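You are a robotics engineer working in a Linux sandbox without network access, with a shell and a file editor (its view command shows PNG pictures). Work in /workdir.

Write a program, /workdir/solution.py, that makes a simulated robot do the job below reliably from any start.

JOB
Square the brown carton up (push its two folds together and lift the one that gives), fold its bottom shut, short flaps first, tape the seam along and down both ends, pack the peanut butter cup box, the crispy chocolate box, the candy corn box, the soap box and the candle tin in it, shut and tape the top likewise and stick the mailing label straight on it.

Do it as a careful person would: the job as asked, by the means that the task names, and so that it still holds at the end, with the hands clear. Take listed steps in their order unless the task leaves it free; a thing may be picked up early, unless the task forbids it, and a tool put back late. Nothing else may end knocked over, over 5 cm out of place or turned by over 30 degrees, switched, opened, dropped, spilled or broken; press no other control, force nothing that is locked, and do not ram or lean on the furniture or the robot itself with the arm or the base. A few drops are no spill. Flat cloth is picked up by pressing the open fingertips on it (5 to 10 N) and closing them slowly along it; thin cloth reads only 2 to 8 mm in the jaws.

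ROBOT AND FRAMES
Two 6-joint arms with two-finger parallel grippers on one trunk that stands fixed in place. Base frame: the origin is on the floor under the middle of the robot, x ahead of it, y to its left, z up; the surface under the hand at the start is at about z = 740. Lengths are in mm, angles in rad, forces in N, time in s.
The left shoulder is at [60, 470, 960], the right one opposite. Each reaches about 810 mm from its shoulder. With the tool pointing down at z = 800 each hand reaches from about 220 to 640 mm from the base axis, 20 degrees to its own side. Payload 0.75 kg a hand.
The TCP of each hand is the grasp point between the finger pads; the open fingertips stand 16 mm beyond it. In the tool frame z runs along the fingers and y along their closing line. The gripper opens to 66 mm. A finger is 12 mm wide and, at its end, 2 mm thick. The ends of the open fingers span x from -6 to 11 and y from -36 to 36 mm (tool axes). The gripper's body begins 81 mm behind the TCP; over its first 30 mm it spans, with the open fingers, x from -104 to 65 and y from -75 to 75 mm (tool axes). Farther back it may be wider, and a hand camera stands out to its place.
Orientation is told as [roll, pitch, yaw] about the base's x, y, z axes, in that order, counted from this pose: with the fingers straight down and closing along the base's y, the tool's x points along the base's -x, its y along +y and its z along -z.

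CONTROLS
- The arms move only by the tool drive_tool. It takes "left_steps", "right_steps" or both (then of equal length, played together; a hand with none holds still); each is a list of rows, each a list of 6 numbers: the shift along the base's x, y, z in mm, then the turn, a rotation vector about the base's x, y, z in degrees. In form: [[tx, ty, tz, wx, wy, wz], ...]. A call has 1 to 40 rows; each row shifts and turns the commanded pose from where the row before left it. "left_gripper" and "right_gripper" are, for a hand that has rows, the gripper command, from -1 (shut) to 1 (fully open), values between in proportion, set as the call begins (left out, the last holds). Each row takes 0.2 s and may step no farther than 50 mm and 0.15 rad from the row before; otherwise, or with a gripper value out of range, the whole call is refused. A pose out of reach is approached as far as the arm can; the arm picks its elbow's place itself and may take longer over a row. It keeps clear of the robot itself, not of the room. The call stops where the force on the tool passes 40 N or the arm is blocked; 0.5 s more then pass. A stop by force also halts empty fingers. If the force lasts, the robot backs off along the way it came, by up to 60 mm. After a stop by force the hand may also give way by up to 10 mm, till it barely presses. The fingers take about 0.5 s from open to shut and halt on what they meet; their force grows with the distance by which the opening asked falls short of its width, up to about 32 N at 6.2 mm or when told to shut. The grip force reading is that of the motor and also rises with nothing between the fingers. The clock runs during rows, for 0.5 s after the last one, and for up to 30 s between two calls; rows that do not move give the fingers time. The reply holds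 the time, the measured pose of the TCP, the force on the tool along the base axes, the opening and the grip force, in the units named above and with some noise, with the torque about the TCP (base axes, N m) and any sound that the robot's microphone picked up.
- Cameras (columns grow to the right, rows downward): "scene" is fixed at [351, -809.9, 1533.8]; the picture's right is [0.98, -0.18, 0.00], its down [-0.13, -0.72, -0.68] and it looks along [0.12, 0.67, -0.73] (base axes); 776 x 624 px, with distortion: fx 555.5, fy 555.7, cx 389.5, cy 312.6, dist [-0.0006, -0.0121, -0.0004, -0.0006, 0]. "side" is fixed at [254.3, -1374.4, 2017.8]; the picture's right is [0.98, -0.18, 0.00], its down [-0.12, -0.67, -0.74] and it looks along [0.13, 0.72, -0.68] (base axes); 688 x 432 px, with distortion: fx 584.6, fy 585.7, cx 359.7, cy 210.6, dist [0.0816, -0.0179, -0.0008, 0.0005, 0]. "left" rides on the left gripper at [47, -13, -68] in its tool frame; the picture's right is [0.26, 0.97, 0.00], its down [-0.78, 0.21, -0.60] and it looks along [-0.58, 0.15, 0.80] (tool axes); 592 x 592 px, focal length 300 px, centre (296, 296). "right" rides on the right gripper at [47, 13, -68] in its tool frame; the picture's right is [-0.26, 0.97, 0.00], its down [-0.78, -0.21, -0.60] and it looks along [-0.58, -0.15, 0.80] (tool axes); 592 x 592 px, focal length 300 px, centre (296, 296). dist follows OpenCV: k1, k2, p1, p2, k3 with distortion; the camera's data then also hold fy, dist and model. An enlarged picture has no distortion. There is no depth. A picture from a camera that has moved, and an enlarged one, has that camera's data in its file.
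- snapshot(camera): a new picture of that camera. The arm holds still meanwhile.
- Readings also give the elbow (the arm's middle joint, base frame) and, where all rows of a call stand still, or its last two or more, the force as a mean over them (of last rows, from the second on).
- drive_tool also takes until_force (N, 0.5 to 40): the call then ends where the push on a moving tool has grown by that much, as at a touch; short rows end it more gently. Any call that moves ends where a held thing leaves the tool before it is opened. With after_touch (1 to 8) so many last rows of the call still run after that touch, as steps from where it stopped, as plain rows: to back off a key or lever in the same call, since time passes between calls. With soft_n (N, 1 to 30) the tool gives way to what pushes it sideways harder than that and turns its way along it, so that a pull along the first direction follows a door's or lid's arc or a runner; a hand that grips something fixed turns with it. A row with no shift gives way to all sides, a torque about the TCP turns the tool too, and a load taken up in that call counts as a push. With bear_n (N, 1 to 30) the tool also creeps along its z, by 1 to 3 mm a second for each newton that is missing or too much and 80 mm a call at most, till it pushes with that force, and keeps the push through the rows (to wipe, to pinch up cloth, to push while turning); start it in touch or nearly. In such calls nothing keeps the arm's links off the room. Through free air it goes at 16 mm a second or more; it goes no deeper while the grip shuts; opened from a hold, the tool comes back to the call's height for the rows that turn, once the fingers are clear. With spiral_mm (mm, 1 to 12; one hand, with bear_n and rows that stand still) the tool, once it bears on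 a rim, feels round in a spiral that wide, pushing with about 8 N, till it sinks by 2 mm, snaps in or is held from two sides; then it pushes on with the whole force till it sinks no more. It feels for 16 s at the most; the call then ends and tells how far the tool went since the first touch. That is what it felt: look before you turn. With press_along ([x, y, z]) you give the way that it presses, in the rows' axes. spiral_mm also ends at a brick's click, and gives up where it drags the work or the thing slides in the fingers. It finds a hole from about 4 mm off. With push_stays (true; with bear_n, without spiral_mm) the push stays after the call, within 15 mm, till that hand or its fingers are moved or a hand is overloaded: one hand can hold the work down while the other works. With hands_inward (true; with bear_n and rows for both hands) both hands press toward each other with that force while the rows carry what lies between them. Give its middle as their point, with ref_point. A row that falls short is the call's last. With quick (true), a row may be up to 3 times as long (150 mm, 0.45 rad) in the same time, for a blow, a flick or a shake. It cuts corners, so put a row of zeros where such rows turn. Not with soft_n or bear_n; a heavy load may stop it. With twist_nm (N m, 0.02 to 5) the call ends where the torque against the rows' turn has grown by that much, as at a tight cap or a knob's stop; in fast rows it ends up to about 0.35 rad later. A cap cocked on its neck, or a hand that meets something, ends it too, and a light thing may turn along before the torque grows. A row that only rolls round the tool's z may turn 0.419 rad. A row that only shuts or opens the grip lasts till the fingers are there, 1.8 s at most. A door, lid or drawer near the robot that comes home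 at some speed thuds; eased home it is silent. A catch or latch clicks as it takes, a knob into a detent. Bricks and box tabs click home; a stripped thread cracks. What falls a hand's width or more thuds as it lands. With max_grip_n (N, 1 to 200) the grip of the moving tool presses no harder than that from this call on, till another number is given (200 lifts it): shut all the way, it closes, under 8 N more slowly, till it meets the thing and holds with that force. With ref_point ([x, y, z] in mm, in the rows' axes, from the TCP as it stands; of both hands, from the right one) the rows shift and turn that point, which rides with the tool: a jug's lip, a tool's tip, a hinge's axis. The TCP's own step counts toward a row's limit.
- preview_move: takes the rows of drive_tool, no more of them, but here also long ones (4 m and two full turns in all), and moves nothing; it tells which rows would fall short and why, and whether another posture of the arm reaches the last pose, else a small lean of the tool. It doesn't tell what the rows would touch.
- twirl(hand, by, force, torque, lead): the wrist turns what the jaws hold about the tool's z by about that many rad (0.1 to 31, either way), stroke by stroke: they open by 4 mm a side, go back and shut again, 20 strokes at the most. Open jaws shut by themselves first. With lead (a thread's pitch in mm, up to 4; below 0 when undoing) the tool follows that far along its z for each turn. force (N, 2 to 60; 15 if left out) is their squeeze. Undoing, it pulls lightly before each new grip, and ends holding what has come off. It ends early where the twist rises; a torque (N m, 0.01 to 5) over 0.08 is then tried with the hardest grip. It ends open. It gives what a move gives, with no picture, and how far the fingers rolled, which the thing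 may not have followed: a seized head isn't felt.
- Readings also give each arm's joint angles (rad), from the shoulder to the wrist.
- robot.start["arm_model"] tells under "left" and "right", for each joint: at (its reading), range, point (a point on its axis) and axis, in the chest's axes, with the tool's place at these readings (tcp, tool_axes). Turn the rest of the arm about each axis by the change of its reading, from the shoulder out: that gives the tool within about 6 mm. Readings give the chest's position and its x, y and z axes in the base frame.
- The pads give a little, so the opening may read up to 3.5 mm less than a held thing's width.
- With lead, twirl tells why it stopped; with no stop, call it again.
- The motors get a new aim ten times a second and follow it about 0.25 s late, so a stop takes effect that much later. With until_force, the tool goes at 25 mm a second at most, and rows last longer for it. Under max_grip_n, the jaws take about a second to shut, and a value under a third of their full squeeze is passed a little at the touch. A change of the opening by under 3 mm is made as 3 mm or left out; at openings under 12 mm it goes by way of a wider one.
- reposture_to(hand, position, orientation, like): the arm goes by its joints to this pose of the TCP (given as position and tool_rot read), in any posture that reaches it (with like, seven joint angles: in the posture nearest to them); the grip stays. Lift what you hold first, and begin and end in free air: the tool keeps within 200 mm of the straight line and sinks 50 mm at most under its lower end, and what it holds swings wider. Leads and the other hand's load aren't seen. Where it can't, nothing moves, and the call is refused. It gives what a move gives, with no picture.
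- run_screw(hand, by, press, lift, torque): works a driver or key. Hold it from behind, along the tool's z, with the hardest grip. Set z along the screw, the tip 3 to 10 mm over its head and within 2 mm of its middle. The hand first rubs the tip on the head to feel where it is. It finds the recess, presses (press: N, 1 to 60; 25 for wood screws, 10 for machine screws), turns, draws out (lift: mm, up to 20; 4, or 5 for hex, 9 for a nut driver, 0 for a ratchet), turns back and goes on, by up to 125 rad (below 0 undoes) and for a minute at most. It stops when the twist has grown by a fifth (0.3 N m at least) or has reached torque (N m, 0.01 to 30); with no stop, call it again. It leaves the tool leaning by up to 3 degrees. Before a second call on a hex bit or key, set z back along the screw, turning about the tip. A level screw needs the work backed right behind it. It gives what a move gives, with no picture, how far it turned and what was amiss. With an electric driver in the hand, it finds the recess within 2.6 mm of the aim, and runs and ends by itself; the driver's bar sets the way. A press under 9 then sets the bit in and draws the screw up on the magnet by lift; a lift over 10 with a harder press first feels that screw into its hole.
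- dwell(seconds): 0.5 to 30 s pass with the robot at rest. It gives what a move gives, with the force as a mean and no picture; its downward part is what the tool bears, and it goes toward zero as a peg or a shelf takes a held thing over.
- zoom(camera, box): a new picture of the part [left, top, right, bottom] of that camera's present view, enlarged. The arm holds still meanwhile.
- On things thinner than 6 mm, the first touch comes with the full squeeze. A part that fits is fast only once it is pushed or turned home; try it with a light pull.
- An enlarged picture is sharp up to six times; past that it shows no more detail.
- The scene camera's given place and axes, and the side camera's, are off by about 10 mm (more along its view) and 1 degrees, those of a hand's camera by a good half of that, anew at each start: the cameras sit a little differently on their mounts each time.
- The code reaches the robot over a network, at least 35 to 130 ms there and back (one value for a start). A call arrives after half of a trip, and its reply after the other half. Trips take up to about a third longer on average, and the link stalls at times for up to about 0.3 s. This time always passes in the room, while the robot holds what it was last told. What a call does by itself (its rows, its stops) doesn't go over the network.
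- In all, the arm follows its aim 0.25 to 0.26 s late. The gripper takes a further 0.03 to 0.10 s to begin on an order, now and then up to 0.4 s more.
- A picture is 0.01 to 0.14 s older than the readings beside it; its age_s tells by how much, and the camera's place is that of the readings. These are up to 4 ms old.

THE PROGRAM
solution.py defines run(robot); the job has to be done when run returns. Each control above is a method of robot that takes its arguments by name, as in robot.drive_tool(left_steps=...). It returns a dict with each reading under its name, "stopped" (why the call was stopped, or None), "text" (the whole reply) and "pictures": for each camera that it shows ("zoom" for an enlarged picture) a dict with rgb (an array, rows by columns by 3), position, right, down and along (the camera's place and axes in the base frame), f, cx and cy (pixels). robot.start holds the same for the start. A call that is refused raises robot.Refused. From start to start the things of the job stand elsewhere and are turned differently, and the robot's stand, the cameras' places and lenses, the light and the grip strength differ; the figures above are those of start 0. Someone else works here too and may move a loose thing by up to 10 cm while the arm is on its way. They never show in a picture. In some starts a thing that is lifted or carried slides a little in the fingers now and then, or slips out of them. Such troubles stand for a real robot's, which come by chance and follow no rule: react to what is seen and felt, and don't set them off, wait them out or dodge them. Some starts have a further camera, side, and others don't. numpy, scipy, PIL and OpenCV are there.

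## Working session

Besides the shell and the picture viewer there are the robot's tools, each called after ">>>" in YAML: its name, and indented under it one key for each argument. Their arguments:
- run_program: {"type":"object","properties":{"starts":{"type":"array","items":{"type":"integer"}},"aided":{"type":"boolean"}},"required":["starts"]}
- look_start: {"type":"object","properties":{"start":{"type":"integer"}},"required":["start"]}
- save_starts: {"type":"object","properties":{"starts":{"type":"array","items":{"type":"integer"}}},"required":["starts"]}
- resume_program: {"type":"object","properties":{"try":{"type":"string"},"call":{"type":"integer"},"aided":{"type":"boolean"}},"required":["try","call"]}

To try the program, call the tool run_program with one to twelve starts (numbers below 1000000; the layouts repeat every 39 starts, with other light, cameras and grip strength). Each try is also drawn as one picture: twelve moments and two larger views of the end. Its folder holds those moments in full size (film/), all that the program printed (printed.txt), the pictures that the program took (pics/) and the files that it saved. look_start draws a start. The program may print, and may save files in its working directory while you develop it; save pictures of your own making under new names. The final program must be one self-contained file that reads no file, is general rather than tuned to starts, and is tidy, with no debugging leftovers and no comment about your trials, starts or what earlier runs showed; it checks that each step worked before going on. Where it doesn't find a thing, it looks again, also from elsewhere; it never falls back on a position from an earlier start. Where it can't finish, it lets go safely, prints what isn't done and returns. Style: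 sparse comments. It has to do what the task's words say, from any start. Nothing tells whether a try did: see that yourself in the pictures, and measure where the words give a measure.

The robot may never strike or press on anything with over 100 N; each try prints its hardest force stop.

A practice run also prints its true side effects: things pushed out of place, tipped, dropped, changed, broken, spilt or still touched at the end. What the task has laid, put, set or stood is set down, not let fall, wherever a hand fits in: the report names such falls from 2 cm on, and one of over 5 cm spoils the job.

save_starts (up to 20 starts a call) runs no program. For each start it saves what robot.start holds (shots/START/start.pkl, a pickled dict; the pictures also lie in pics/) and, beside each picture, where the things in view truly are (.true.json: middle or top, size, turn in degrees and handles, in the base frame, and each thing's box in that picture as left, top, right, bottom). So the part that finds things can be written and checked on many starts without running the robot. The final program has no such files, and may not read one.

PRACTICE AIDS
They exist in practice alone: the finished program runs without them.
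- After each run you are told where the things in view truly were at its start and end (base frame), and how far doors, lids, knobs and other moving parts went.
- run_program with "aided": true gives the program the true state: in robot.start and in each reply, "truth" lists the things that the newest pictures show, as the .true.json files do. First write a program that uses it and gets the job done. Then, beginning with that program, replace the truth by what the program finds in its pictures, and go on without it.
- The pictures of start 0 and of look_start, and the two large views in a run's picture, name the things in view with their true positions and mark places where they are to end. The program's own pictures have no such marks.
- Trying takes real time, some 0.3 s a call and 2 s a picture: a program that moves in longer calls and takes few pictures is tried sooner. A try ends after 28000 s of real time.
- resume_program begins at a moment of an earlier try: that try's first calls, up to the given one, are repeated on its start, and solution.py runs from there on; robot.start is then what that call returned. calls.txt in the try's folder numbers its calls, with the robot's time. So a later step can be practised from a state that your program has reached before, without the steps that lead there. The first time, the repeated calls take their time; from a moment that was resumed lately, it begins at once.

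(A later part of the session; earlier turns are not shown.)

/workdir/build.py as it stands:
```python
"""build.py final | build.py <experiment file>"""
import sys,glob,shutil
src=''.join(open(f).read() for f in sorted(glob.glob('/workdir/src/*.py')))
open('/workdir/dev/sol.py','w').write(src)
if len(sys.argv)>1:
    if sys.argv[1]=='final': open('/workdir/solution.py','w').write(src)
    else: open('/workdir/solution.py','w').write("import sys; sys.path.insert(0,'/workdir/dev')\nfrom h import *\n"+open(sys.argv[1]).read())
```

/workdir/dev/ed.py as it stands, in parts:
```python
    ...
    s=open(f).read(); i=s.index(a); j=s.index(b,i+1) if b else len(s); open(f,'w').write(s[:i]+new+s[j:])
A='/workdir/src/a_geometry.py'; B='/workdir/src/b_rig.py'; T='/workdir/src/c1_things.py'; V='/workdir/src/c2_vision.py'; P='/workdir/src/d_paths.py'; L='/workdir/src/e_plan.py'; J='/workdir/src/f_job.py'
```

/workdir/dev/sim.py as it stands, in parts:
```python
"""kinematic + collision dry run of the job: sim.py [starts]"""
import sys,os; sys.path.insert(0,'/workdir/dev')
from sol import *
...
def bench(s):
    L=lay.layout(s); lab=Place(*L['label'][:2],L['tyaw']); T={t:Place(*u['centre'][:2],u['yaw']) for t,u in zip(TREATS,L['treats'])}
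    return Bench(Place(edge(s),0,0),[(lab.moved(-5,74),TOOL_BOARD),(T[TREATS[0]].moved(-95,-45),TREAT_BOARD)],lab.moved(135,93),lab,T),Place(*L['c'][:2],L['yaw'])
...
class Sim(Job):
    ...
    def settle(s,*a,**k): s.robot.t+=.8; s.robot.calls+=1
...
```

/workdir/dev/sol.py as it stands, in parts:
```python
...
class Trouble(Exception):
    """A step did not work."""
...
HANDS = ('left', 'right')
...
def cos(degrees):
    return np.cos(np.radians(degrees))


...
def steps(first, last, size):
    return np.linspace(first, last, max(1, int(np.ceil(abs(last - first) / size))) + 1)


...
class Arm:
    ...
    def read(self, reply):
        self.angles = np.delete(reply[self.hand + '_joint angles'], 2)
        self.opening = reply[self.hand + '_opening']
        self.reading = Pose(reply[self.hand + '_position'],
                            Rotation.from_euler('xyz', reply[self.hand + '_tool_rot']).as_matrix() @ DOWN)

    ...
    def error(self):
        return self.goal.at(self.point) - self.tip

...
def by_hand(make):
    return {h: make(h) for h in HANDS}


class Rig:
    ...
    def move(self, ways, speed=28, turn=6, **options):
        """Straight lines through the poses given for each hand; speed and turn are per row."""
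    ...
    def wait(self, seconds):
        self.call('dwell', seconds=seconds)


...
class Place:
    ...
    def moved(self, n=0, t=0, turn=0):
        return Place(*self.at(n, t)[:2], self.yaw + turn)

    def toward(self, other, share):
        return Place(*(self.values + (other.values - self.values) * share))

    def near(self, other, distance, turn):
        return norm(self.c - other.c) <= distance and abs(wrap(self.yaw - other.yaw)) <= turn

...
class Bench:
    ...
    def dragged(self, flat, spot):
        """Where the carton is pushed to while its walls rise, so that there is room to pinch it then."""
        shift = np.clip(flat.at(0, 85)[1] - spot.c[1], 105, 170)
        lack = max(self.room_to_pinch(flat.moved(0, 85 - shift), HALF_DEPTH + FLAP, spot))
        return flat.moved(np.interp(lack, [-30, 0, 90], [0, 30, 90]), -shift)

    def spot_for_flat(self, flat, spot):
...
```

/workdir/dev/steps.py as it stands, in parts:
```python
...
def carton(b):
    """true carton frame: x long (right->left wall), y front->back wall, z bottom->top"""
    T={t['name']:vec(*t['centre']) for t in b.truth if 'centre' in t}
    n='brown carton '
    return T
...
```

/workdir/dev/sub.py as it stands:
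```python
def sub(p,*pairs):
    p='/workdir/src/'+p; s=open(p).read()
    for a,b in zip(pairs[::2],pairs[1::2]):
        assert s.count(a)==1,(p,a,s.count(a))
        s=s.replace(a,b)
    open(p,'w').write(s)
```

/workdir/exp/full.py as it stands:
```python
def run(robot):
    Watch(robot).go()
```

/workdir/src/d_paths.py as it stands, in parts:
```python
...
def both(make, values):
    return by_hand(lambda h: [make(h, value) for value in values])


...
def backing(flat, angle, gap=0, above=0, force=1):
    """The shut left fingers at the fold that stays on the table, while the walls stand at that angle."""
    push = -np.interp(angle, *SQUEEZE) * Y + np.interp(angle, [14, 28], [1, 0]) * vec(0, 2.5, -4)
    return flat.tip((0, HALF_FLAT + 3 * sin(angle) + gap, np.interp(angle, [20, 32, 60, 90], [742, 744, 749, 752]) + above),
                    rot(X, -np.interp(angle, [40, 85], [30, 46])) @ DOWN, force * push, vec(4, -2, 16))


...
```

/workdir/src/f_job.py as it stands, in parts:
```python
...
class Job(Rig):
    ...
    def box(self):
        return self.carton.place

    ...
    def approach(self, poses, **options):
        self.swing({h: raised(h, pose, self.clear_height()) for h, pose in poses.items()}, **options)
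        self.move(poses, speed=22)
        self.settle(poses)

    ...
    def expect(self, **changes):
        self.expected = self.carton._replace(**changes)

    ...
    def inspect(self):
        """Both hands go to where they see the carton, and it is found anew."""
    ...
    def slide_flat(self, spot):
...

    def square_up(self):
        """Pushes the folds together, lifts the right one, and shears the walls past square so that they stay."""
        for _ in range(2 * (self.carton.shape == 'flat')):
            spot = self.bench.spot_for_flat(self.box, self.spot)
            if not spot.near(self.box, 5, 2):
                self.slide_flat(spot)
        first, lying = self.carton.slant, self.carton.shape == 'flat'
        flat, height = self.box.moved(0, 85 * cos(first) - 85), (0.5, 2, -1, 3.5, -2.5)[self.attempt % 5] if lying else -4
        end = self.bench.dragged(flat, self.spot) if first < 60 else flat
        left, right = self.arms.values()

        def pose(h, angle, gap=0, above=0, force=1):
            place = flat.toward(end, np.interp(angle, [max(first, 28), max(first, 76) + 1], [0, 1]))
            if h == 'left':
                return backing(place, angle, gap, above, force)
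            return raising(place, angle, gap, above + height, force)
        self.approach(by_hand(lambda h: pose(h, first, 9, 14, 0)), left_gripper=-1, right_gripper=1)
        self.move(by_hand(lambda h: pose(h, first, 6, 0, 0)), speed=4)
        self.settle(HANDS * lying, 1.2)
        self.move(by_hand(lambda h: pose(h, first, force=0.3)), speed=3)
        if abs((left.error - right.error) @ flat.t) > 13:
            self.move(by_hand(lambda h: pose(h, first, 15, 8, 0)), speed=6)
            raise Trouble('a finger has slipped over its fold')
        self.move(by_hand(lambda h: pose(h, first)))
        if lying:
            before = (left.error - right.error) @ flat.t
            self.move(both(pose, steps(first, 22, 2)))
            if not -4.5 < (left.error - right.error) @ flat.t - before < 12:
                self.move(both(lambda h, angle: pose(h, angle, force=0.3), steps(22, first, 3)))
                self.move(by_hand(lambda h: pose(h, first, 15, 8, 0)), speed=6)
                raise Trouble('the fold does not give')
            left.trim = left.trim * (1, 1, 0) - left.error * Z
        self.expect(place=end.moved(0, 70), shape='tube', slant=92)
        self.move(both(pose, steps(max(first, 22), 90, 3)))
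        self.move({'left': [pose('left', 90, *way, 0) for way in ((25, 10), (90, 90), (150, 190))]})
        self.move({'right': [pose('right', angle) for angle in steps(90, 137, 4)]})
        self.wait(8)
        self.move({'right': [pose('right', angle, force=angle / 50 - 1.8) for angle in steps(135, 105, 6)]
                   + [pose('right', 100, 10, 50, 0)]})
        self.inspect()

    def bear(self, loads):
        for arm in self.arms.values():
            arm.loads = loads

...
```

```bash
cd /workdir && cat > /tmp/e.py <<'EOF'
import sys; sys.path.insert(0,'/workdir/dev')
from sub import sub
s=open('/workdir/src/f_job.py').read()
a=s.index('    def square_up(self):'); b=s.index('    def bear(self, loads):')
s=s[:a]+'''    def square_up(self):
        """Pushes the folds together, lifts the right one, and shears the walls past square so that they stay."""
        first, lying = self.carton.slant, self.carton.shape == 'flat'
        for _ in range(2 * lying):
            spot = self.bench.spot_for_flat(self.box, self.spot)
            if not spot.near(self.box, 5, 2):
                self.slide_flat(spot)
                first = self.carton.slant
        flat = self.box.moved(0, 85 * cos(first) - 85)
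        end = self.bench.dragged(flat, self.spot) if first < 60 else flat
        heights = {'left': 0, 'right': (0.5, 2, -1, 3.5, -2.5)[self.attempt % 5] if lying else -4}

        def pose(h, angle, gap=0, above=0, force=1):
            place = flat.toward(end, np.interp(angle, [max(first, 31), max(first, 76) + 1], [0, 1]))
            return (backing if h == 'left' else raising)(place, angle, gap, above + heights[h], force)
        self.push_folds(pose, first, lying)
        if lying:
            self.lift_fold(pose, first)
            left = self.arms['left']
            heights['left'], left.trim = -left.error[2], left.trim * (1, 1, 0)
        self.expect(place=end.moved(0, 70), shape='tube', slant=92)
        if first < 31:
            self.move(both(pose, steps(max(first, 22), 31, 3)))
            self.settle(['left'], 1.2, Z)
        self.move(both(pose, steps(max(first, 31), 90, 3)))
        self.move({'left': [pose('left', 90, *way, 0) for way in ((25, 10), (90, 90), (150, 190))]})
        self.move({'right': [pose('right', angle) for angle in steps(90, 137, 4)]})
        self.wait(8)
        self.move({'right': [pose('right', angle, force=angle / 50 - 1.8) for angle in steps(135, 105, 6)]
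                   + [pose('right', 100, 10, 50, 0)]})
        self.inspect()

    def spread(self):
        """How much nearer to each other than asked the hands are, along the carton."""
        return (self.arms['left'].error - self.arms['right'].error) @ self.box.t

    def push_folds(self, pose, first, lying):
        self.approach(by_hand(lambda h: pose(h, first, 9, 14, 0)), left_gripper=-1, right_gripper=1)
        self.move(by_hand(lambda h: pose(h, first, 6, 0, 0)), speed=4)
        self.settle(HANDS * lying, 1.2)
        self.move(by_hand(lambda h: pose(h, first, force=0.3)), speed=3)
        if abs(self.spread()) > 13:
            self.move(by_hand(lambda h: pose(h, first, 15, 8, 0)), speed=6)
            raise Trouble('a finger has slipped over its fold')
        self.move(by_hand(lambda h: pose(h, first)))

    def lift_fold(self, pose, first):
        before = self.spread()
        self.move(both(pose, steps(first, 22, 2)))
        if not -4.5 < self.spread() - before < 12:
            self.move(both(lambda h, angle: pose(h, angle, force=0.3), steps(22, first, 3)))
            self.move(by_hand(lambda h: pose(h, first, 15, 8, 0)), speed=6)
            raise Trouble('the fold does not give')

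'''+s[b:]
s=s.replace('def spread(self):','def closing(self):').replace('self.spread()','self.closing()')
s=s.replace('''        first, lying = self.carton.slant, self.carton.shape == 'flat'
        for _ in range(2 * lying):
''','''        lying = self.carton.shape == 'flat'
        for _ in range(2 * lying):
''').replace('''                first = self.carton.slant
        flat =''','''        first = self.carton.slant
        flat =''')
open('/workdir/src/f_job.py','w').write(s)
sub('d_paths.py','[20, 32, 60, 90], [742, 744, 749, 752]','[20, 31, 60, 90], [742, 745, 749, 752]')
EOF
python3 /tmp/e.py && python3 build.py exp/full.py && ./py dev/sim.py 16 35 && cat > sm <<'EOF'
#!/bin/bash
# sm RUNNUMBER: the unusual lines of each log
for d in /workdir/runs/$1_*; do r=$(basename $d); echo "=== ${r#*_start} L$(( ${r#*_start} % 39 ))"; /workdir/lg $r | grep -v "^-- [^#]*$" | grep -v "  \[[0-9]*\] \(flat\|tube\|bott\|upri\|on i\) [^ET]*$" | grep -v "frame\|bare 0\|hold\|label moved\|label on .*s0.[5-9]\|degrees off\|s0.[6-9][0-9] $" | sed 's/ heard//; s/[0-9]*:\([rS]\)/\1/g; s/ (the readings.*//' | cut -c1-150 | paste -sd' ' | sed 's/  */ /g'; done
EOF
chmod +x sm
```

```text
lay_label@1833:upr l hits carton 2 16:21.5 35:20.7
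lay_label@1833:upr label low 2 16:-877 35:-878
press_label@1858:upr l hits carton 2 35:6.5 16:6.5
return_gun@1645:bot l hits carton 2 35:3.21 16:3.21
return_gun@1645:upr l hits carton 2 35:3.21 16:3.21
return_gun@1654:bot g table 2 35:19.6 16:19.6
return_gun@1654:upr g table 2 35:19.6 16:19.6
```

>>> run_program:
  starts: [124,127,120,117,153,137,151,129]
  aided: true

```text
start 124: the program ran to its end; ended at 1007 s after 493 calls; force stops 0; side effects: none; picture: runs/110_start124/film.png
truly, at the start (base frame, mm): brown carton middle [409.0, 48.0, 742.0], turned -81.0 degrees; peanut butter cup box middle [497.0, 298.0, 760.0], turned -79.0 degrees; brown carton inside top [365.0, 41.0, 828.0], turned -81.0 degrees; crispy chocolate box middle [406.0, 281.0, 759.0], turned -77.0 degrees; candy corn box middle [471.0, 431.0, 761.0], turned -82.0 degrees; soap box middle [381.0, 408.0, 761.0], turned -79.0 degrees; candle tin middle [401.0, 507.0, 764.0], turned -169.0 degrees; mailing label middle [452.0, -493.0, 821.0], turned -86.0 degrees; treat board middle [435.0, 383.0, 743.0], turned -169.0 degrees; brown carton back bottom flap middle [343.0, -134.0, 752.0], turned to 0.0 degrees (shut 90.0, open 0.0); brown carton front bottom flap middle [316.0, 34.0, 742.0], turned to 0.0 degrees (shut 90.0, open 0.0); brown carton left bottom flap middle [315.0, 69.0, 749.0], turned to 0.0 degrees (shut 90.0, open 0.0); brown carton back wall middle [435.0, -120.0, 752.0], turned to 178.0 degrees (shut 90.0, open 0.0); brown carton left wall middle [404.0, 83.0, 749.0], turned to 2.0 degrees (shut 90.0, open 0.0); brown carton back top flap middle [528.0, -105.0, 752.0], turned to 0.0 degrees (shut 90.0, open 0.0); brown carton front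 top flap middle [502.0, 63.0, 742.0], turned to 0.0 degrees (shut 90.0, open 0.0)
truly, at the end (base frame, mm): brown carton middle [439.0, 50.0, 792.0], turned -32.0 degrees; peanut butter cup box middle [345.0, -40.0, 761.0], turned -30.0 degrees; brown carton inside top [393.0, -23.0, 748.0], turned -32.0 degrees; crispy chocolate box middle [381.0, 25.0, 760.0], turned -32.0 degrees; candy corn box middle [376.0, 29.0, 788.0], turned -31.0 degrees; soap box middle [316.0, -18.0, 790.0], turned -34.0 degrees; candle tin middle [378.0, -54.0, 793.0], turned 153.0 degrees; mailing label middle [377.0, -59.0, 845.0], turned 58.0 degrees; brown carton left top flap middle [330.0, 18.0, 839.0], turned to 89.9 degrees (shut 90.0, open 0.0); brown carton back top flap middle [375.0, -64.0, 843.0], turned to 90.2 degrees (shut 90.0, open 0.0); brown carton front top flap middle [416.0, 14.0, 843.0], turned to 90.2 degrees (shut 90.0, open 0.0); brown carton back wall middle [352.0, -100.0, 792.0], turned to 92.2 degrees (shut 90.0, open 0.0); brown carton right top flap middle [462.0, -68.0, 835.0], turned to 95.3 degrees (shut 90.0, open 0.0); brown carton left wall middle [292.0, 39.0, 792.0], turned to 87.8 degrees (shut 90.0, open 0.0); brown carton right wall middle [499.0, -90.0, 792.0], turned to 87.8 degrees (shut 90.0, open 0.0); brown carton left bottom flap middle [330.0, 18.0, 745.0], turned to 89.7 degrees (shut 90.0, open 0.0)
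truly, parts that move: brown carton back bottom flap turns from 90 (shut) to 0 (open) degrees: 0 at the start, 0 to 90.5 on the way, 90 at the end; brown carton front bottom flap turns from 90 (shut) to 0 (open) degrees: 0 at the start, 0 to 90.5 on the way, 90 at the end; brown carton left bottom flap turns from 90 (shut) to 0 (open) degrees: 0 at the start, -0.4 to 155.2 on the way, 89.7 at the end; brown carton back wall turns from 90 (shut) to 0 (open) degrees: 178 at the start, 45 to 178 on the way, 92.2 at the end; brown carton left wall turns from 90 (shut) to 0 (open) degrees: 2 at the start, 2 to 135 on the way, 87.8 at the end; brown carton back top flap turns from 90 (shut) to 0 (open) degrees: 0 at the start, -1.1 to 90.3 on the way, 90.2 at the end; brown carton front top flap turns from 90 (shut) to 0 (open) degrees: 0 at the start, 0 to 90.3 on the way, 90.2 at the end; brown carton right bottom flap turns from 90 (shut) to 0 (open) degrees: -0 at the start, -0.6 to 156.7 on the way, 91.4 at the end
The label is 0.0 degrees off straight.

start 127: the program ran to its end; ended at 1102 s after 533 calls; force stops 0; side effects: none; picture: runs/110_start127/film.png
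truly, at the start (base frame, mm): brown carton middle [401.0, 53.0, 742.0], turned -95.0 degrees; peanut butter cup box middle [482.0, 500.0, 760.0], turned 61.0 degrees; brown carton inside top [357.0, 57.0, 828.0], turned -95.0 degrees; crispy chocolate box middle [564.0, 455.0, 759.0], turned 63.0 degrees; candy corn box middle [417.0, 382.0, 761.0], turned 58.0 degrees; soap box middle [501.0, 341.0, 761.0], turned 61.0 degrees; candle tin middle [423.0, 278.0, 764.0], turned -29.0 degrees; mailing label middle [477.0, -487.0, 821.0], turned -88.0 degrees; brown carton back wall middle [385.0, -116.0, 752.0], turned to 178.0 degrees (shut 90.0, open 0.0); brown carton front bottom flap middle [307.0, 62.0, 742.0], turned to 0.0 degrees (shut 90.0, open 0.0); brown carton back bottom flap middle [292.0, -108.0, 752.0], turned to 0.0 degrees (shut 90.0, open 0.0); brown carton left wall middle [404.0, 88.0, 749.0], turned to 2.0 degrees (shut 90.0, open 0.0); brown carton left bottom flap middle [315.0, 96.0, 749.0], turned to 0.0 degrees (shut 90.0, open 0.0); brown carton right wall middle [382.0, -151.0, 745.0], turned to 2.0 degrees (shut 90.0, open 0.0); brown carton right bottom flap middle [292.0, -143.0, 745.0], turned to -0.0 degrees (shut 90.0, open 0.0); treat board middle [476.0, 395.0, 743.0], turned -29.0 degrees
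truly, at the end (base frame, mm): brown carton middle [439.0, 61.0, 792.0], turned -30.0 degrees; peanut butter cup box middle [352.0, -33.0, 761.0], turned 151.0 degrees; brown carton inside top [395.0, -14.0, 748.0], turned -30.0 degrees; crispy chocolate box middle [378.0, 40.0, 760.0], turned 150.0 degrees; candy corn box middle [379.0, 42.0, 788.0], turned 151.0 degrees; soap box middle [328.0, -8.0, 792.0], turned 150.0 degrees; candle tin middle [389.0, -44.0, 791.0], turned -31.0 degrees; mailing label middle [388.0, -52.0, 845.0], turned 60.0 degrees; brown carton back top flap middle [379.0, -55.0, 843.0], turned to 90.1 degrees (shut 90.0, open 0.0); brown carton left top flap middle [331.0, 26.0, 839.0], turned to 89.9 degrees (shut 90.0, open 0.0); brown carton front top flap middle [417.0, 24.0, 843.0], turned to 90.2 degrees (shut 90.0, open 0.0); brown carton back wall middle [357.0, -92.0, 792.0], turned to 92.2 degrees (shut 90.0, open 0.0); brown carton right top flap middle [465.0, -56.0, 837.0], turned to 92.7 degrees (shut 90.0, open 0.0); brown carton left wall middle [292.0, 46.0, 792.0], turned to 87.8 degrees (shut 90.0, open 0.0); brown carton right wall middle [503.0, -77.0, 792.0], turned to 87.8 degrees (shut 90.0, open 0.0); brown carton left bottom flap middle [331.0, 26.0, 745.0], turned to 89.7 degrees (shut 90.0, open 0.0)
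truly, parts that move: brown carton back wall turns from 90 (shut) to 0 (open) degrees: 178 at the start, 45 to 178 on the way, 92.2 at the end; brown carton front bottom flap turns from 90 (shut) to 0 (open) degrees: 0 at the start, 0 to 90.5 on the way, 90 at the end; brown carton back bottom flap turns from 90 (shut) to 0 (open) degrees: 0 at the start, 0 to 90.5 on the way, 90 at the end; brown carton left wall turns from 90 (shut) to 0 (open) degrees: 2 at the start, 2 to 135 on the way, 87.8 at the end; brown carton left bottom flap turns from 90 (shut) to 0 (open) degrees: 0 at the start, -0.6 to 154.1 on the way, 89.7 at the end; brown carton right wall turns from 90 (shut) to 0 (open) degrees: 2 at the start, 2 to 135 on the way, 87.8 at the end; brown carton right bottom flap turns from 90 (shut) to 0 (open) degrees: -0 at the start, -0.3 to 154.8 on the way, 90.1 at the end; brown carton front top flap turns from 90 (shut) to 0 (open) degrees: 0 at the start, -0.2 to 90.3 on the way, 90.2 at the end
The label is 0.7 degrees off straight.

start 120: the program ran to its end; ended at 597 s after 275 calls; force stops 0; side effects: none; picture: runs/110_start120/film.png
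truly, at the start (base frame, mm): brown carton middle [460.0, 84.0, 742.0], turned -97.0 degrees; peanut butter cup box middle [536.0, 355.0, 760.0], turned -151.0 degrees; brown carton inside top [416.0, 89.0, 829.0], turned -97.0 degrees; crispy chocolate box middle [491.0, 436.0, 759.0], turned -149.0 degrees; candy corn box middle [654.0, 421.0, 761.0], turned -154.0 degrees; soap box middle [604.0, 500.0, 761.0], turned -151.0 degrees; candle tin middle [704.0, 512.0, 764.0], turned 119.0 degrees; mailing label middle [482.0, -419.0, 821.0], turned -88.0 degrees; brown carton back bottom flap middle [347.0, -74.0, 752.0], turned to 0.0 degrees (shut 90.0, open 0.0); brown carton right bottom flap middle [347.0, -109.0, 745.0], turned to -0.0 degrees (shut 90.0, open 0.0); brown carton front bottom flap middle [367.0, 95.0, 742.0], turned to 0.0 degrees (shut 90.0, open 0.0); brown carton back wall middle [440.0, -85.0, 752.0], turned to 178.0 degrees (shut 90.0, open 0.0); brown carton left bottom flap middle [375.0, 129.0, 749.0], turned to 0.0 degrees (shut 90.0, open 0.0); brown carton right wall middle [436.0, -120.0, 745.0], turned to 2.0 degrees (shut 90.0, open 0.0); brown carton left wall middle [464.0, 119.0, 749.0], turned to 2.0 degrees (shut 90.0, open 0.0); brown carton back top flap middle [534.0, -96.0, 752.0], turned to 0.0 degrees (shut 90.0, open 0.0)
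truly, at the end (base frame, mm): brown carton middle [294.0, 6.0, 876.0], turned -13.0 degrees; peanut butter cup box middle [536.0, 355.0, 760.0], turned -151.0 degrees; brown carton inside top [314.0, 90.0, 921.0], turned -13.0 degrees; crispy chocolate box middle [491.0, 436.0, 759.0], turned -149.0 degrees; candy corn box middle [654.0, 421.0, 761.0], turned -154.0 degrees; soap box middle [604.0, 500.0, 761.0], turned -151.0 degrees; candle tin middle [704.0, 512.0, 764.0], turned 119.0 degrees; mailing label middle [482.0, -419.0, 821.0], turned -88.0 degrees; brown carton front bottom flap middle [301.0, 36.0, 957.0], turned to 46.7 degrees (shut 90.0, open 0.0); brown carton back bottom flap middle [321.0, 142.0, 953.0], turned to 52.7 degrees (shut 90.0, open 0.0); brown carton left bottom flap middle [235.0, 110.0, 921.0], turned to 93.3 degrees (shut 90.0, open 0.0); brown carton right bottom flap middle [388.0, 71.0, 920.0], turned to 93.9 degrees (shut 90.0, open 0.0); brown carton back wall middle [329.0, 176.0, 876.0], turned to 88.5 degrees (shut 90.0, open 0.0); brown carton left wall middle [193.0, 119.0, 876.0], turned to 91.5 degrees (shut 90.0, open 0.0); brown carton right wall middle [430.0, 62.0, 876.0], turned to 91.5 degrees (shut 90.0, open 0.0); brown carton front top flap middle [294.0, 6.0, 783.0], turned to 0.2 degrees (shut 90.0, open 0.0)
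truly, parts that move: brown carton back bottom flap turns from 90 (shut) to 0 (open) degrees: 0 at the start, 0 to 90.5 on the way, 52.7 at the end; brown carton right bottom flap turns from 90 (shut) to 0 (open) degrees: -0 at the start, -0.9 to 156.4 on the way, 93.9 at the end; brown carton front bottom flap turns from 90 (shut) to 0 (open) degrees: 0 at the start, 0 to 90.5 on the way, 46.7 at the end; brown carton back wall turns from 90 (shut) to 0 (open) degrees: 178 at the start, 45 to 178 on the way, 88.5 at the end; brown carton left bottom flap turns from 90 (shut) to 0 (open) degrees: 0 at the start, -1.4 to 155.1 on the way, 93.3 at the end; brown carton right wall turns from 90 (shut) to 0 (open) degrees: 2 at the start, 2 to 135 on the way, 91.5 at the end; brown carton left wall turns from 90 (shut) to 0 (open) degrees: 2 at the start, 2 to 135 on the way, 91.5 at the end; brown carton back top flap turns from 90 (shut) to 0 (open) degrees: 0 at the start, 0 to 1 on the way, 1 at the end
Trying to tape the bottom: stopped in row 8 (right hand): the held thing left the tool; the commanded pose is now the measured one
Trying to tape the bottom: the tape gun is not to be seen
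Trying to tape the bottom: the tape gun is not to be seen
Trying to tape the bottom: the tape gun is not to be seen
Trying to tape the bottom: the tape gun is not to be seen
Trying to tape the bottom: the tape gun is not to be seen
Trying to tape the bottom: the tape gun is not to be seen

start 117: the program ran to its end; ended at 1277 s after 651 calls; force stops 0; side effects: none; picture: runs/110_start117/film.png
truly, at the start (base frame, mm): brown carton middle [468.0, 21.0, 742.0], turned -106.0 degrees; peanut butter cup box middle [618.0, 353.0, 760.0], turned -10.0 degrees; brown carton inside top [425.0, 34.0, 828.0], turned -106.0 degrees; crispy chocolate box middle [603.0, 262.0, 759.0], turned -8.0 degrees; candy corn box middle [485.0, 376.0, 761.0], turned -13.0 degrees; soap box middle [474.0, 284.0, 761.0], turned -10.0 degrees; candle tin middle [389.0, 337.0, 764.0], turned -100.0 degrees; mailing label middle [465.0, -544.0, 821.0], turned -96.0 degrees; treat board middle [517.0, 325.0, 743.0], turned -100.0 degrees; brown carton back bottom flap middle [330.0, -115.0, 752.0], turned to 0.0 degrees (shut 90.0, open 0.0); brown carton front bottom flap middle [378.0, 48.0, 742.0], turned to 0.0 degrees (shut 90.0, open 0.0); brown carton left bottom flap middle [391.0, 80.0, 749.0], turned to 0.0 degrees (shut 90.0, open 0.0); brown carton right bottom flap middle [324.0, -150.0, 745.0], turned to -0.0 degrees (shut 90.0, open 0.0); brown carton back wall middle [420.0, -142.0, 752.0], turned to 178.0 degrees (shut 90.0, open 0.0); brown carton left wall middle [477.0, 55.0, 749.0], turned to 2.0 degrees (shut 90.0, open 0.0); brown carton right wall middle [410.0, -176.0, 745.0], turned to 2.0 degrees (shut 90.0, open 0.0)
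truly, at the end (base frame, mm): brown carton middle [439.0, 57.0, 792.0], turned -30.0 degrees; peanut butter cup box middle [353.0, -41.0, 761.0], turned -27.0 degrees; brown carton inside top [395.0, -18.0, 748.0], turned -30.0 degrees; crispy chocolate box middle [379.0, 32.0, 760.0], turned -30.0 degrees; candy corn box middle [381.0, 33.0, 788.0], turned -32.0 degrees; soap box middle [320.0, -10.0, 790.0], turned -31.0 degrees; mailing label middle [383.0, -58.0, 845.0], turned 60.0 degrees; brown carton left top flap middle [330.0, 22.0, 839.0], turned to 89.9 degrees (shut 90.0, open 0.0); brown carton back top flap middle [378.0, -59.0, 843.0], turned to 90.1 degrees (shut 90.0, open 0.0); brown carton front top flap middle [417.0, 20.0, 843.0], turned to 90.2 degrees (shut 90.0, open 0.0); brown carton back wall middle [356.0, -96.0, 792.0], turned to 92.2 degrees (shut 90.0, open 0.0); brown carton right top flap middle [465.0, -61.0, 837.0], turned to 92.5 degrees (shut 90.0, open 0.0); brown carton left wall middle [292.0, 42.0, 792.0], turned to 87.8 degrees (shut 90.0, open 0.0); brown carton right wall middle [502.0, -81.0, 792.0], turned to 87.8 degrees (shut 90.0, open 0.0); brown carton left bottom flap middle [330.0, 22.0, 745.0], turned to 89.7 degrees (shut 90.0, open 0.0); brown carton back bottom flap middle [378.0, -59.0, 742.0], turned to 90.0 degrees (shut 90.0, open 0.0)
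truly, parts that move: brown carton back bottom flap turns from 90 (shut) to 0 (open) degrees: 0 at the start, 0 to 90.4 on the way, 90 at the end; brown carton front bottom flap turns from 90 (shut) to 0 (open) degrees: 0 at the start, 0 to 90.4 on the way, 90 at the end; brown carton left bottom flap turns from 90 (shut) to 0 (open) degrees: 0 at the start, -1 to 153.8 on the way, 89.7 at the end; brown carton right bottom flap turns from 90 (shut) to 0 (open) degrees: -0 at the start, -0.1 to 155.5 on the way, 90.5 at the end; brown carton back wall turns from 90 (shut) to 0 (open) degrees: 178 at the start, 45 to 178 on the way, 92.2 at the end; brown carton left wall turns from 90 (shut) to 0 (open) degrees: 2 at the start, 2 to 135 on the way, 87.8 at the end; brown carton right wall turns from 90 (shut) to 0 (open) degrees: 2 at the start, 2 to 135 on the way, 87.8 at the end; brown carton right top flap turns from 90 (shut) to 0 (open) degrees: -0 at the start, -0 to 152.6 on the way, 92.5 at the end
Trying to tape the bottom: the tape does not cover the seam and both ends
The label is 0.0 degrees off straight.

start 153: the program ran to its end; ended at 1112 s after 523 calls; force stops 0; side effects: none; picture: runs/110_start153/film.png
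truly, at the start (base frame, mm): brown carton middle [389.0, 225.0, 742.0], turned -90.0 degrees; peanut butter cup box middle [385.0, 532.0, 760.0], turned 166.0 degrees; brown carton inside top [344.0, 225.0, 828.0], turned -90.0 degrees; crispy chocolate box middle [407.0, 622.0, 759.0], turned 168.0 degrees; candy corn box middle [516.0, 500.0, 761.0], turned 163.0 degrees; soap box middle [534.0, 591.0, 761.0], turned 166.0 degrees; candle tin middle [615.0, 532.0, 764.0], turned 76.0 degrees; mailing label middle [414.0, -319.0, 821.0], turned -90.0 degrees; brown carton back bottom flap middle [295.0, 55.0, 752.0], turned to 0.0 degrees (shut 90.0, open 0.0); brown carton back wall middle [389.0, 55.0, 752.0], turned to 178.0 degrees (shut 90.0, open 0.0); brown carton right wall middle [389.0, 20.0, 745.0], turned to 2.0 degrees (shut 90.0, open 0.0); brown carton front bottom flap middle [295.0, 225.0, 742.0], turned to 0.0 degrees (shut 90.0, open 0.0); brown carton back top flap middle [483.0, 55.0, 752.0], turned to 0.0 degrees (shut 90.0, open 0.0); brown carton left bottom flap middle [299.0, 260.0, 749.0], turned to 0.0 degrees (shut 90.0, open 0.0); brown carton right top flap middle [479.0, 20.0, 745.0], turned to -0.0 degrees (shut 90.0, open 0.0); brown carton left wall middle [389.0, 260.0, 749.0], turned to 2.0 degrees (shut 90.0, open 0.0)
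truly, at the end (base frame, mm): brown carton middle [355.0, 116.0, 792.0], turned -21.0 degrees; peanut butter cup box middle [283.0, 16.0, 761.0], turned 160.0 degrees; crispy chocolate box middle [304.0, 86.0, 760.0], turned 159.0 degrees; candy corn box middle [300.0, 87.0, 788.0], turned 160.0 degrees; soap box middle [254.0, 27.0, 792.0], turned 156.0 degrees; candle tin middle [321.0, 4.0, 790.0], turned 48.0 degrees; mailing label middle [314.0, -2.0, 845.0], turned 68.0 degrees; brown carton back top flap middle [311.0, -7.0, 843.0], turned to 90.2 degrees (shut 90.0, open 0.0); brown carton front top flap middle [339.0, 76.0, 843.0], turned to 90.2 degrees (shut 90.0, open 0.0); brown carton left top flap middle [252.0, 64.0, 839.0], turned to 89.9 degrees (shut 90.0, open 0.0); brown carton back wall middle [295.0, -47.0, 792.0], turned to 91.2 degrees (shut 90.0, open 0.0); brown carton right top flap middle [398.0, 5.0, 837.0], turned to 93.0 degrees (shut 90.0, open 0.0); brown carton left wall middle [212.0, 79.0, 792.0], turned to 88.8 degrees (shut 90.0, open 0.0); black tape gun middle [410.0, -180.0, 775.0], turned 0.0 degrees; brown carton right wall middle [439.0, -10.0, 792.0], turned to 88.8 degrees (shut 90.0, open 0.0); brown carton back bottom flap middle [311.0, -7.0, 742.0], turned to 90.0 degrees (shut 90.0, open 0.0)
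truly, parts that move: brown carton back bottom flap turns from 90 (shut) to 0 (open) degrees: 0 at the start, 0 to 90.6 on the way, 90 at the end; brown carton back wall turns from 90 (shut) to 0 (open) degrees: 178 at the start, 45 to 178 on the way, 91.2 at the end; brown carton right wall turns from 90 (shut) to 0 (open) degrees: 2 at the start, 2 to 135 on the way, 88.8 at the end; brown carton front bottom flap turns from 90 (shut) to 0 (open) degrees: 0 at the start, 0 to 90.5 on the way, 90 at the end; brown carton back top flap turns from 90 (shut) to 0 (open) degrees: 0 at the start, 0 to 90.3 on the way, 90.2 at the end; brown carton left bottom flap turns from 90 (shut) to 0 (open) degrees: 0 at the start, -4 to 153.5 on the way, 89.7 at the end; brown carton right top flap turns from 90 (shut) to 0 (open) degrees: -0 at the start, -0.2 to 153.5 on the way, 93 at the end; brown carton left wall turns from 90 (shut) to 0 (open) degrees: 2 at the start, 2 to 135 on the way, 88.8 at the end
The label is 0.3 degrees off straight.

start 137: the program ran to its end; ended at 1041 s after 509 calls; force stops 0; side effects: none; picture: runs/110_start137/film.png
truly, at the start (base frame, mm): brown carton middle [473.0, 14.0, 742.0], turned -93.0 degrees; peanut butter cup box middle [462.0, 267.0, 760.0], turned -91.0 degrees; brown carton inside top [429.0, 16.0, 828.0], turned -93.0 degrees; crispy chocolate box middle [369.0, 269.0, 759.0], turned -89.0 degrees; candy corn box middle [464.0, 402.0, 761.0], turned -94.0 degrees; soap box middle [371.0, 399.0, 761.0], turned -91.0 degrees; candle tin middle [411.0, 491.0, 764.0], turned 179.0 degrees; mailing label middle [452.0, -552.0, 821.0], turned -95.0 degrees; brown carton front bottom flap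 middle [380.0, 19.0, 742.0], turned to 0.0 degrees (shut 90.0, open 0.0); brown carton left bottom flap middle [385.0, 54.0, 749.0], turned to 0.0 degrees (shut 90.0, open 0.0); brown carton back bottom flap middle [370.0, -150.0, 752.0], turned to 0.0 degrees (shut 90.0, open 0.0); brown carton left wall middle [475.0, 49.0, 749.0], turned to 2.0 degrees (shut 90.0, open 0.0); brown carton back wall middle [463.0, -156.0, 752.0], turned to 178.0 degrees (shut 90.0, open 0.0); brown carton right wall middle [461.0, -191.0, 745.0], turned to 2.0 degrees (shut 90.0, open 0.0); brown carton front top flap middle [567.0, 8.0, 742.0], turned to 0.0 degrees (shut 90.0, open 0.0); brown carton left top flap middle [565.0, 44.0, 749.0], turned to 0.0 degrees (shut 90.0, open 0.0)
truly, at the end (base frame, mm): brown carton middle [441.0, 62.0, 792.0], turned -30.0 degrees; peanut butter cup box middle [359.0, -32.0, 761.0], turned -29.0 degrees; brown carton inside top [397.0, -13.0, 748.0], turned -30.0 degrees; crispy chocolate box middle [381.0, 42.0, 760.0], turned -29.0 degrees; candy corn box middle [379.0, 42.0, 788.0], turned -29.0 degrees; soap box middle [325.0, -12.0, 792.0], turned -30.0 degrees; candle tin middle [389.0, -45.0, 791.0], turned 147.0 degrees; mailing label middle [385.0, -53.0, 845.0], turned 60.0 degrees; brown carton left top flap middle [332.0, 26.0, 839.0], turned to 89.9 degrees (shut 90.0, open 0.0); brown carton back top flap middle [381.0, -54.0, 843.0], turned to 90.2 degrees (shut 90.0, open 0.0); brown carton front top flap middle [419.0, 24.0, 843.0], turned to 90.2 degrees (shut 90.0, open 0.0); brown carton back wall middle [359.0, -92.0, 792.0], turned to 92.2 degrees (shut 90.0, open 0.0); brown carton right top flap middle [467.0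, -56.0, 837.0], turned to 93.1 degrees (shut 90.0, open 0.0); brown carton left wall middle [294.0, 46.0, 792.0], turned to 87.8 degrees (shut 90.0, open 0.0); brown carton right wall middle [505.0, -76.0, 792.0], turned to 87.8 degrees (shut 90.0, open 0.0); brown carton left bottom flap middle [332.0, 26.0, 745.0], turned to 89.7 degrees (shut 90.0, open 0.0)
truly, parts that move: brown carton front bottom flap turns from 90 (shut) to 0 (open) degrees: 0 at the start, 0 to 90.5 on the way, 90 at the end; brown carton left bottom flap turns from 90 (shut) to 0 (open) degrees: 0 at the start, -0.5 to 154.9 on the way, 89.7 at the end; brown carton back bottom flap turns from 90 (shut) to 0 (open) degrees: 0 at the start, 0 to 90.5 on the way, 90 at the end; brown carton left wall turns from 90 (shut) to 0 (open) degrees: 2 at the start, 2 to 135 on the way, 87.8 at the end; brown carton back wall turns from 90 (shut) to 0 (open) degrees: 178 at the start, 45 to 178 on the way, 92.2 at the end; brown carton right wall turns from 90 (shut) to 0 (open) degrees: 2 at the start, 2 to 135 on the way, 87.8 at the end; brown carton front top flap turns from 90 (shut) to 0 (open) degrees: 0 at the start, 0 to 90.3 on the way, 90.2 at the end; brown carton left top flap turns from 90 (shut) to 0 (open) degrees: 0 at the start, 0 to 102.5 on the way, 89.9 at the end
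The label is 0.3 degrees off straight.

start 151: the program ran to its end; ended at 1075 s after 496 calls; force stops 0; side effects: none; picture: runs/110_start151/film.png
truly, at the start (base frame, mm): brown carton middle [364.0, 151.0, 742.0], turned -66.0 degrees; peanut butter cup box middle [626.0, 501.0, 760.0], turned -10.0 degrees; brown carton inside top [323.0, 133.0, 829.0], turned -66.0 degrees; crispy chocolate box middle [610.0, 410.0, 759.0], turned -8.0 degrees; candy corn box middle [493.0, 524.0, 761.0], turned -13.0 degrees; soap box middle [482.0, 431.0, 761.0], turned -10.0 degrees; candle tin middle [397.0, 484.0, 764.0], turned -100.0 degrees; mailing label middle [448.0, -359.0, 821.0], turned -80.0 degrees; brown carton back bottom flap middle [348.0, -43.0, 752.0], turned to 0.0 degrees (shut 90.0, open 0.0); brown carton front bottom flap middle [278.0, 112.0, 742.0], turned to -0.0 degrees (shut 90.0, open 0.0); brown carton right bottom flap middle [366.0, -73.0, 745.0], turned to 0.2 degrees (shut 90.0, open 0.0); brown carton left bottom flap middle [267.0, 146.0, 749.0], turned to 0.0 degrees (shut 90.0, open 0.0); brown carton back wall middle [433.0, -4.0, 752.0], turned to 178.0 degrees (shut 90.0, open 0.0); brown carton left wall middle [349.0, 183.0, 749.0], turned to 2.0 degrees (shut 90.0, open 0.0); brown carton back top flap middle [519.0, 34.0, 752.0], turned to 0.0 degrees (shut 90.0, open 0.0); brown carton left top flap middle [431.0, 220.0, 749.0], turned to 0.0 degrees (shut 90.0, open 0.0)
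truly, at the end (base frame, mm): brown carton middle [408.0, 82.0, 792.0], turned -27.0 degrees; peanut butter cup box middle [331.0, -24.0, 760.0], turned -25.0 degrees; brown carton inside top [368.0, 5.0, 748.0], turned -27.0 degrees; crispy chocolate box middle [351.0, 57.0, 760.0], turned -27.0 degrees; candy corn box middle [350.0, 59.0, 788.0], turned -25.0 degrees; soap box middle [298.0, 5.0, 792.0], turned -28.0 degrees; candle tin middle [361.0, -25.0, 791.0], turned -127.0 degrees; mailing label middle [356.0, -34.0, 845.0], turned 64.0 degrees; brown carton back top flap middle [353.0, -36.0, 843.0], turned to 90.2 degrees (shut 90.0, open 0.0); brown carton left top flap middle [302.0, 42.0, 839.0], turned to 89.9 degrees (shut 90.0, open 0.0); brown carton front top flap middle [388.0, 44.0, 843.0], turned to 90.1 degrees (shut 90.0, open 0.0); brown carton back wall middle [334.0, -75.0, 792.0], turned to 92.2 degrees (shut 90.0, open 0.0); brown carton right top flap middle [440.0, -34.0, 836.0], turned to 93.5 degrees (shut 90.0, open 0.0); brown carton left wall middle [263.0, 60.0, 792.0], turned to 87.8 degrees (shut 90.0, open 0.0); black tape gun middle [420.0, -220.0, 775.0], turned 10.0 degrees; brown carton right wall middle [479.0, -52.0, 792.0], turned to 87.8 degrees (shut 90.0, open 0.0)
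truly, parts that move: brown carton back bottom flap turns from 90 (shut) to 0 (open) degrees: 0 at the start, -0.4 to 90.5 on the way, 90 at the end; brown carton front bottom flap turns from 90 (shut) to 0 (open) degrees: -0 at the start, -0 to 90.5 on the way, 90 at the end; brown carton right bottom flap turns from 90 (shut) to 0 (open) degrees: 0.2 at the start, 0 to 155.4 on the way, 90.1 at the end; brown carton left bottom flap turns from 90 (shut) to 0 (open) degrees: 0 at the start, -0.7 to 154.8 on the way, 89.7 at the end; brown carton back wall turns from 90 (shut) to 0 (open) degrees: 178 at the start, 45 to 178 on the way, 92.2 at the end; brown carton left wall turns from 90 (shut) to 0 (open) degrees: 2 at the start, 2 to 135 on the way, 87.8 at the end; brown carton back top flap turns from 90 (shut) to 0 (open) degrees: 0 at the start, -1.4 to 90.3 on the way, 90.2 at the end; brown carton left top flap turns from 90 (shut) to 0 (open) degrees: 0 at the start, -0.1 to 103.2 on the way, 89.9 at the end
Trying to pack the candle tin: stopped in row 6 (left hand): the held thing left the tool; the commanded pose is now the measured one
The label is 0.7 degrees off straight.

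start 129: the program ran to its end; ended at 1154 s after 572 calls; force stops 0; side effects: none; picture: runs/110_start129/film.png
truly, at the start (base frame, mm): brown carton middle [377.0, 118.0, 742.0], turned -82.0 degrees; peanut butter cup box middle [635.0, 433.0, 760.0], turned -34.0 degrees; brown carton inside top [332.0, 112.0, 829.0], turned -82.0 degrees; crispy chocolate box middle [584.0, 356.0, 759.0], turned -32.0 degrees; candy corn box middle [523.0, 508.0, 761.0], turned -37.0 degrees; soap box middle [475.0, 427.0, 761.0], turned -34.0 degrees; candle tin middle [419.0, 510.0, 764.0], turned -124.0 degrees; mailing label middle [399.0, -413.0, 821.0], turned -102.0 degrees; brown carton back wall middle [400.0, -50.0, 752.0], turned to 178.0 degrees (shut 90.0, open 0.0); brown carton back bottom flap middle [307.0, -64.0, 752.0], turned to -0.0 degrees (shut 90.0, open 0.0); brown carton front bottom flap middle [284.0, 105.0, 742.0], turned to 0.0 degrees (shut 90.0, open 0.0); brown carton left wall middle [372.0, 153.0, 749.0], turned to 2.0 degrees (shut 90.0, open 0.0); brown carton left bottom flap middle [283.0, 140.0, 749.0], turned to 0.0 degrees (shut 90.0, open 0.0); brown carton back top flap middle [493.0, -37.0, 752.0], turned to 0.0 degrees (shut 90.0, open 0.0); brown carton front top flap middle [469.0, 131.0, 742.0], turned to 0.0 degrees (shut 90.0, open 0.0); brown carton left top flap middle [461.0, 165.0, 749.0], turned to 0.0 degrees (shut 90.0, open 0.0)
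truly, at the end (base frame, mm): brown carton middle [419.0, 67.0, 792.0], turned -29.0 degrees; peanut butter cup box middle [335.0, -30.0, 761.0], turned -26.0 degrees; brown carton inside top [377.0, -9.0, 748.0], turned -29.0 degrees; crispy chocolate box middle [360.0, 44.0, 760.0], turned -28.0 degrees; candy corn box middle [356.0, 43.0, 788.0], turned -28.0 degrees; soap box middle [310.0, -10.0, 792.0], turned -29.0 degrees; candle tin middle [371.0, -44.0, 790.0], turned -159.0 degrees; mailing label middle [367.0, -49.0, 845.0], turned 62.0 degrees; brown carton back top flap middle [361.0, -51.0, 843.0], turned to 90.2 degrees (shut 90.0, open 0.0); brown carton left top flap middle [312.0, 28.0, 839.0], turned to 89.9 degrees (shut 90.0, open 0.0); brown carton front top flap middle [398.0, 29.0, 843.0], turned to 90.2 degrees (shut 90.0, open 0.0); brown carton back wall middle [341.0, -89.0, 792.0], turned to 92.2 degrees (shut 90.0, open 0.0); brown carton right top flap middle [448.0, -50.0, 836.0], turned to 94.1 degrees (shut 90.0, open 0.0); brown carton left wall middle [273.0, 48.0, 792.0], turned to 87.8 degrees (shut 90.0, open 0.0); black tape gun middle [424.0, -277.0, 775.0], turned -12.0 degrees; brown carton right wall middle [487.0, -70.0, 792.0], turned to 87.8 degrees (shut 90.0, open 0.0)
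truly, parts that move: brown carton back wall turns from 90 (shut) to 0 (open) degrees: 178 at the start, 45 to 178 on the way, 92.2 at the end; brown carton back bottom flap turns from 90 (shut) to 0 (open) degrees: -0 at the start, -1.1 to 90.5 on the way, 90 at the end; brown carton front bottom flap turns from 90 (shut) to 0 (open) degrees: 0 at the start, 0 to 90.5 on the way, 90 at the end; brown carton left wall turns from 90 (shut) to 0 (open) degrees: 2 at the start, 2 to 135 on the way, 87.8 at the end; brown carton left bottom flap turns from 90 (shut) to 0 (open) degrees: 0 at the start, -1.2 to 156.3 on the way, 89.7 at the end; brown carton back top flap turns from 90 (shut) to 0 (open) degrees: 0 at the start, -1.4 to 90.4 on the way, 90.2 at the end; brown carton front top flap turns from 90 (shut) to 0 (open) degrees: 0 at the start, 0 to 90.3 on the way, 90.2 at the end; brown carton left top flap turns from 90 (shut) to 0 (open) degrees: 0 at the start, -0.9 to 103.2 on the way, 89.9 at the end
Trying to tape the top: no tape comes off the roll
The label is 0.7 degrees off straight.
```

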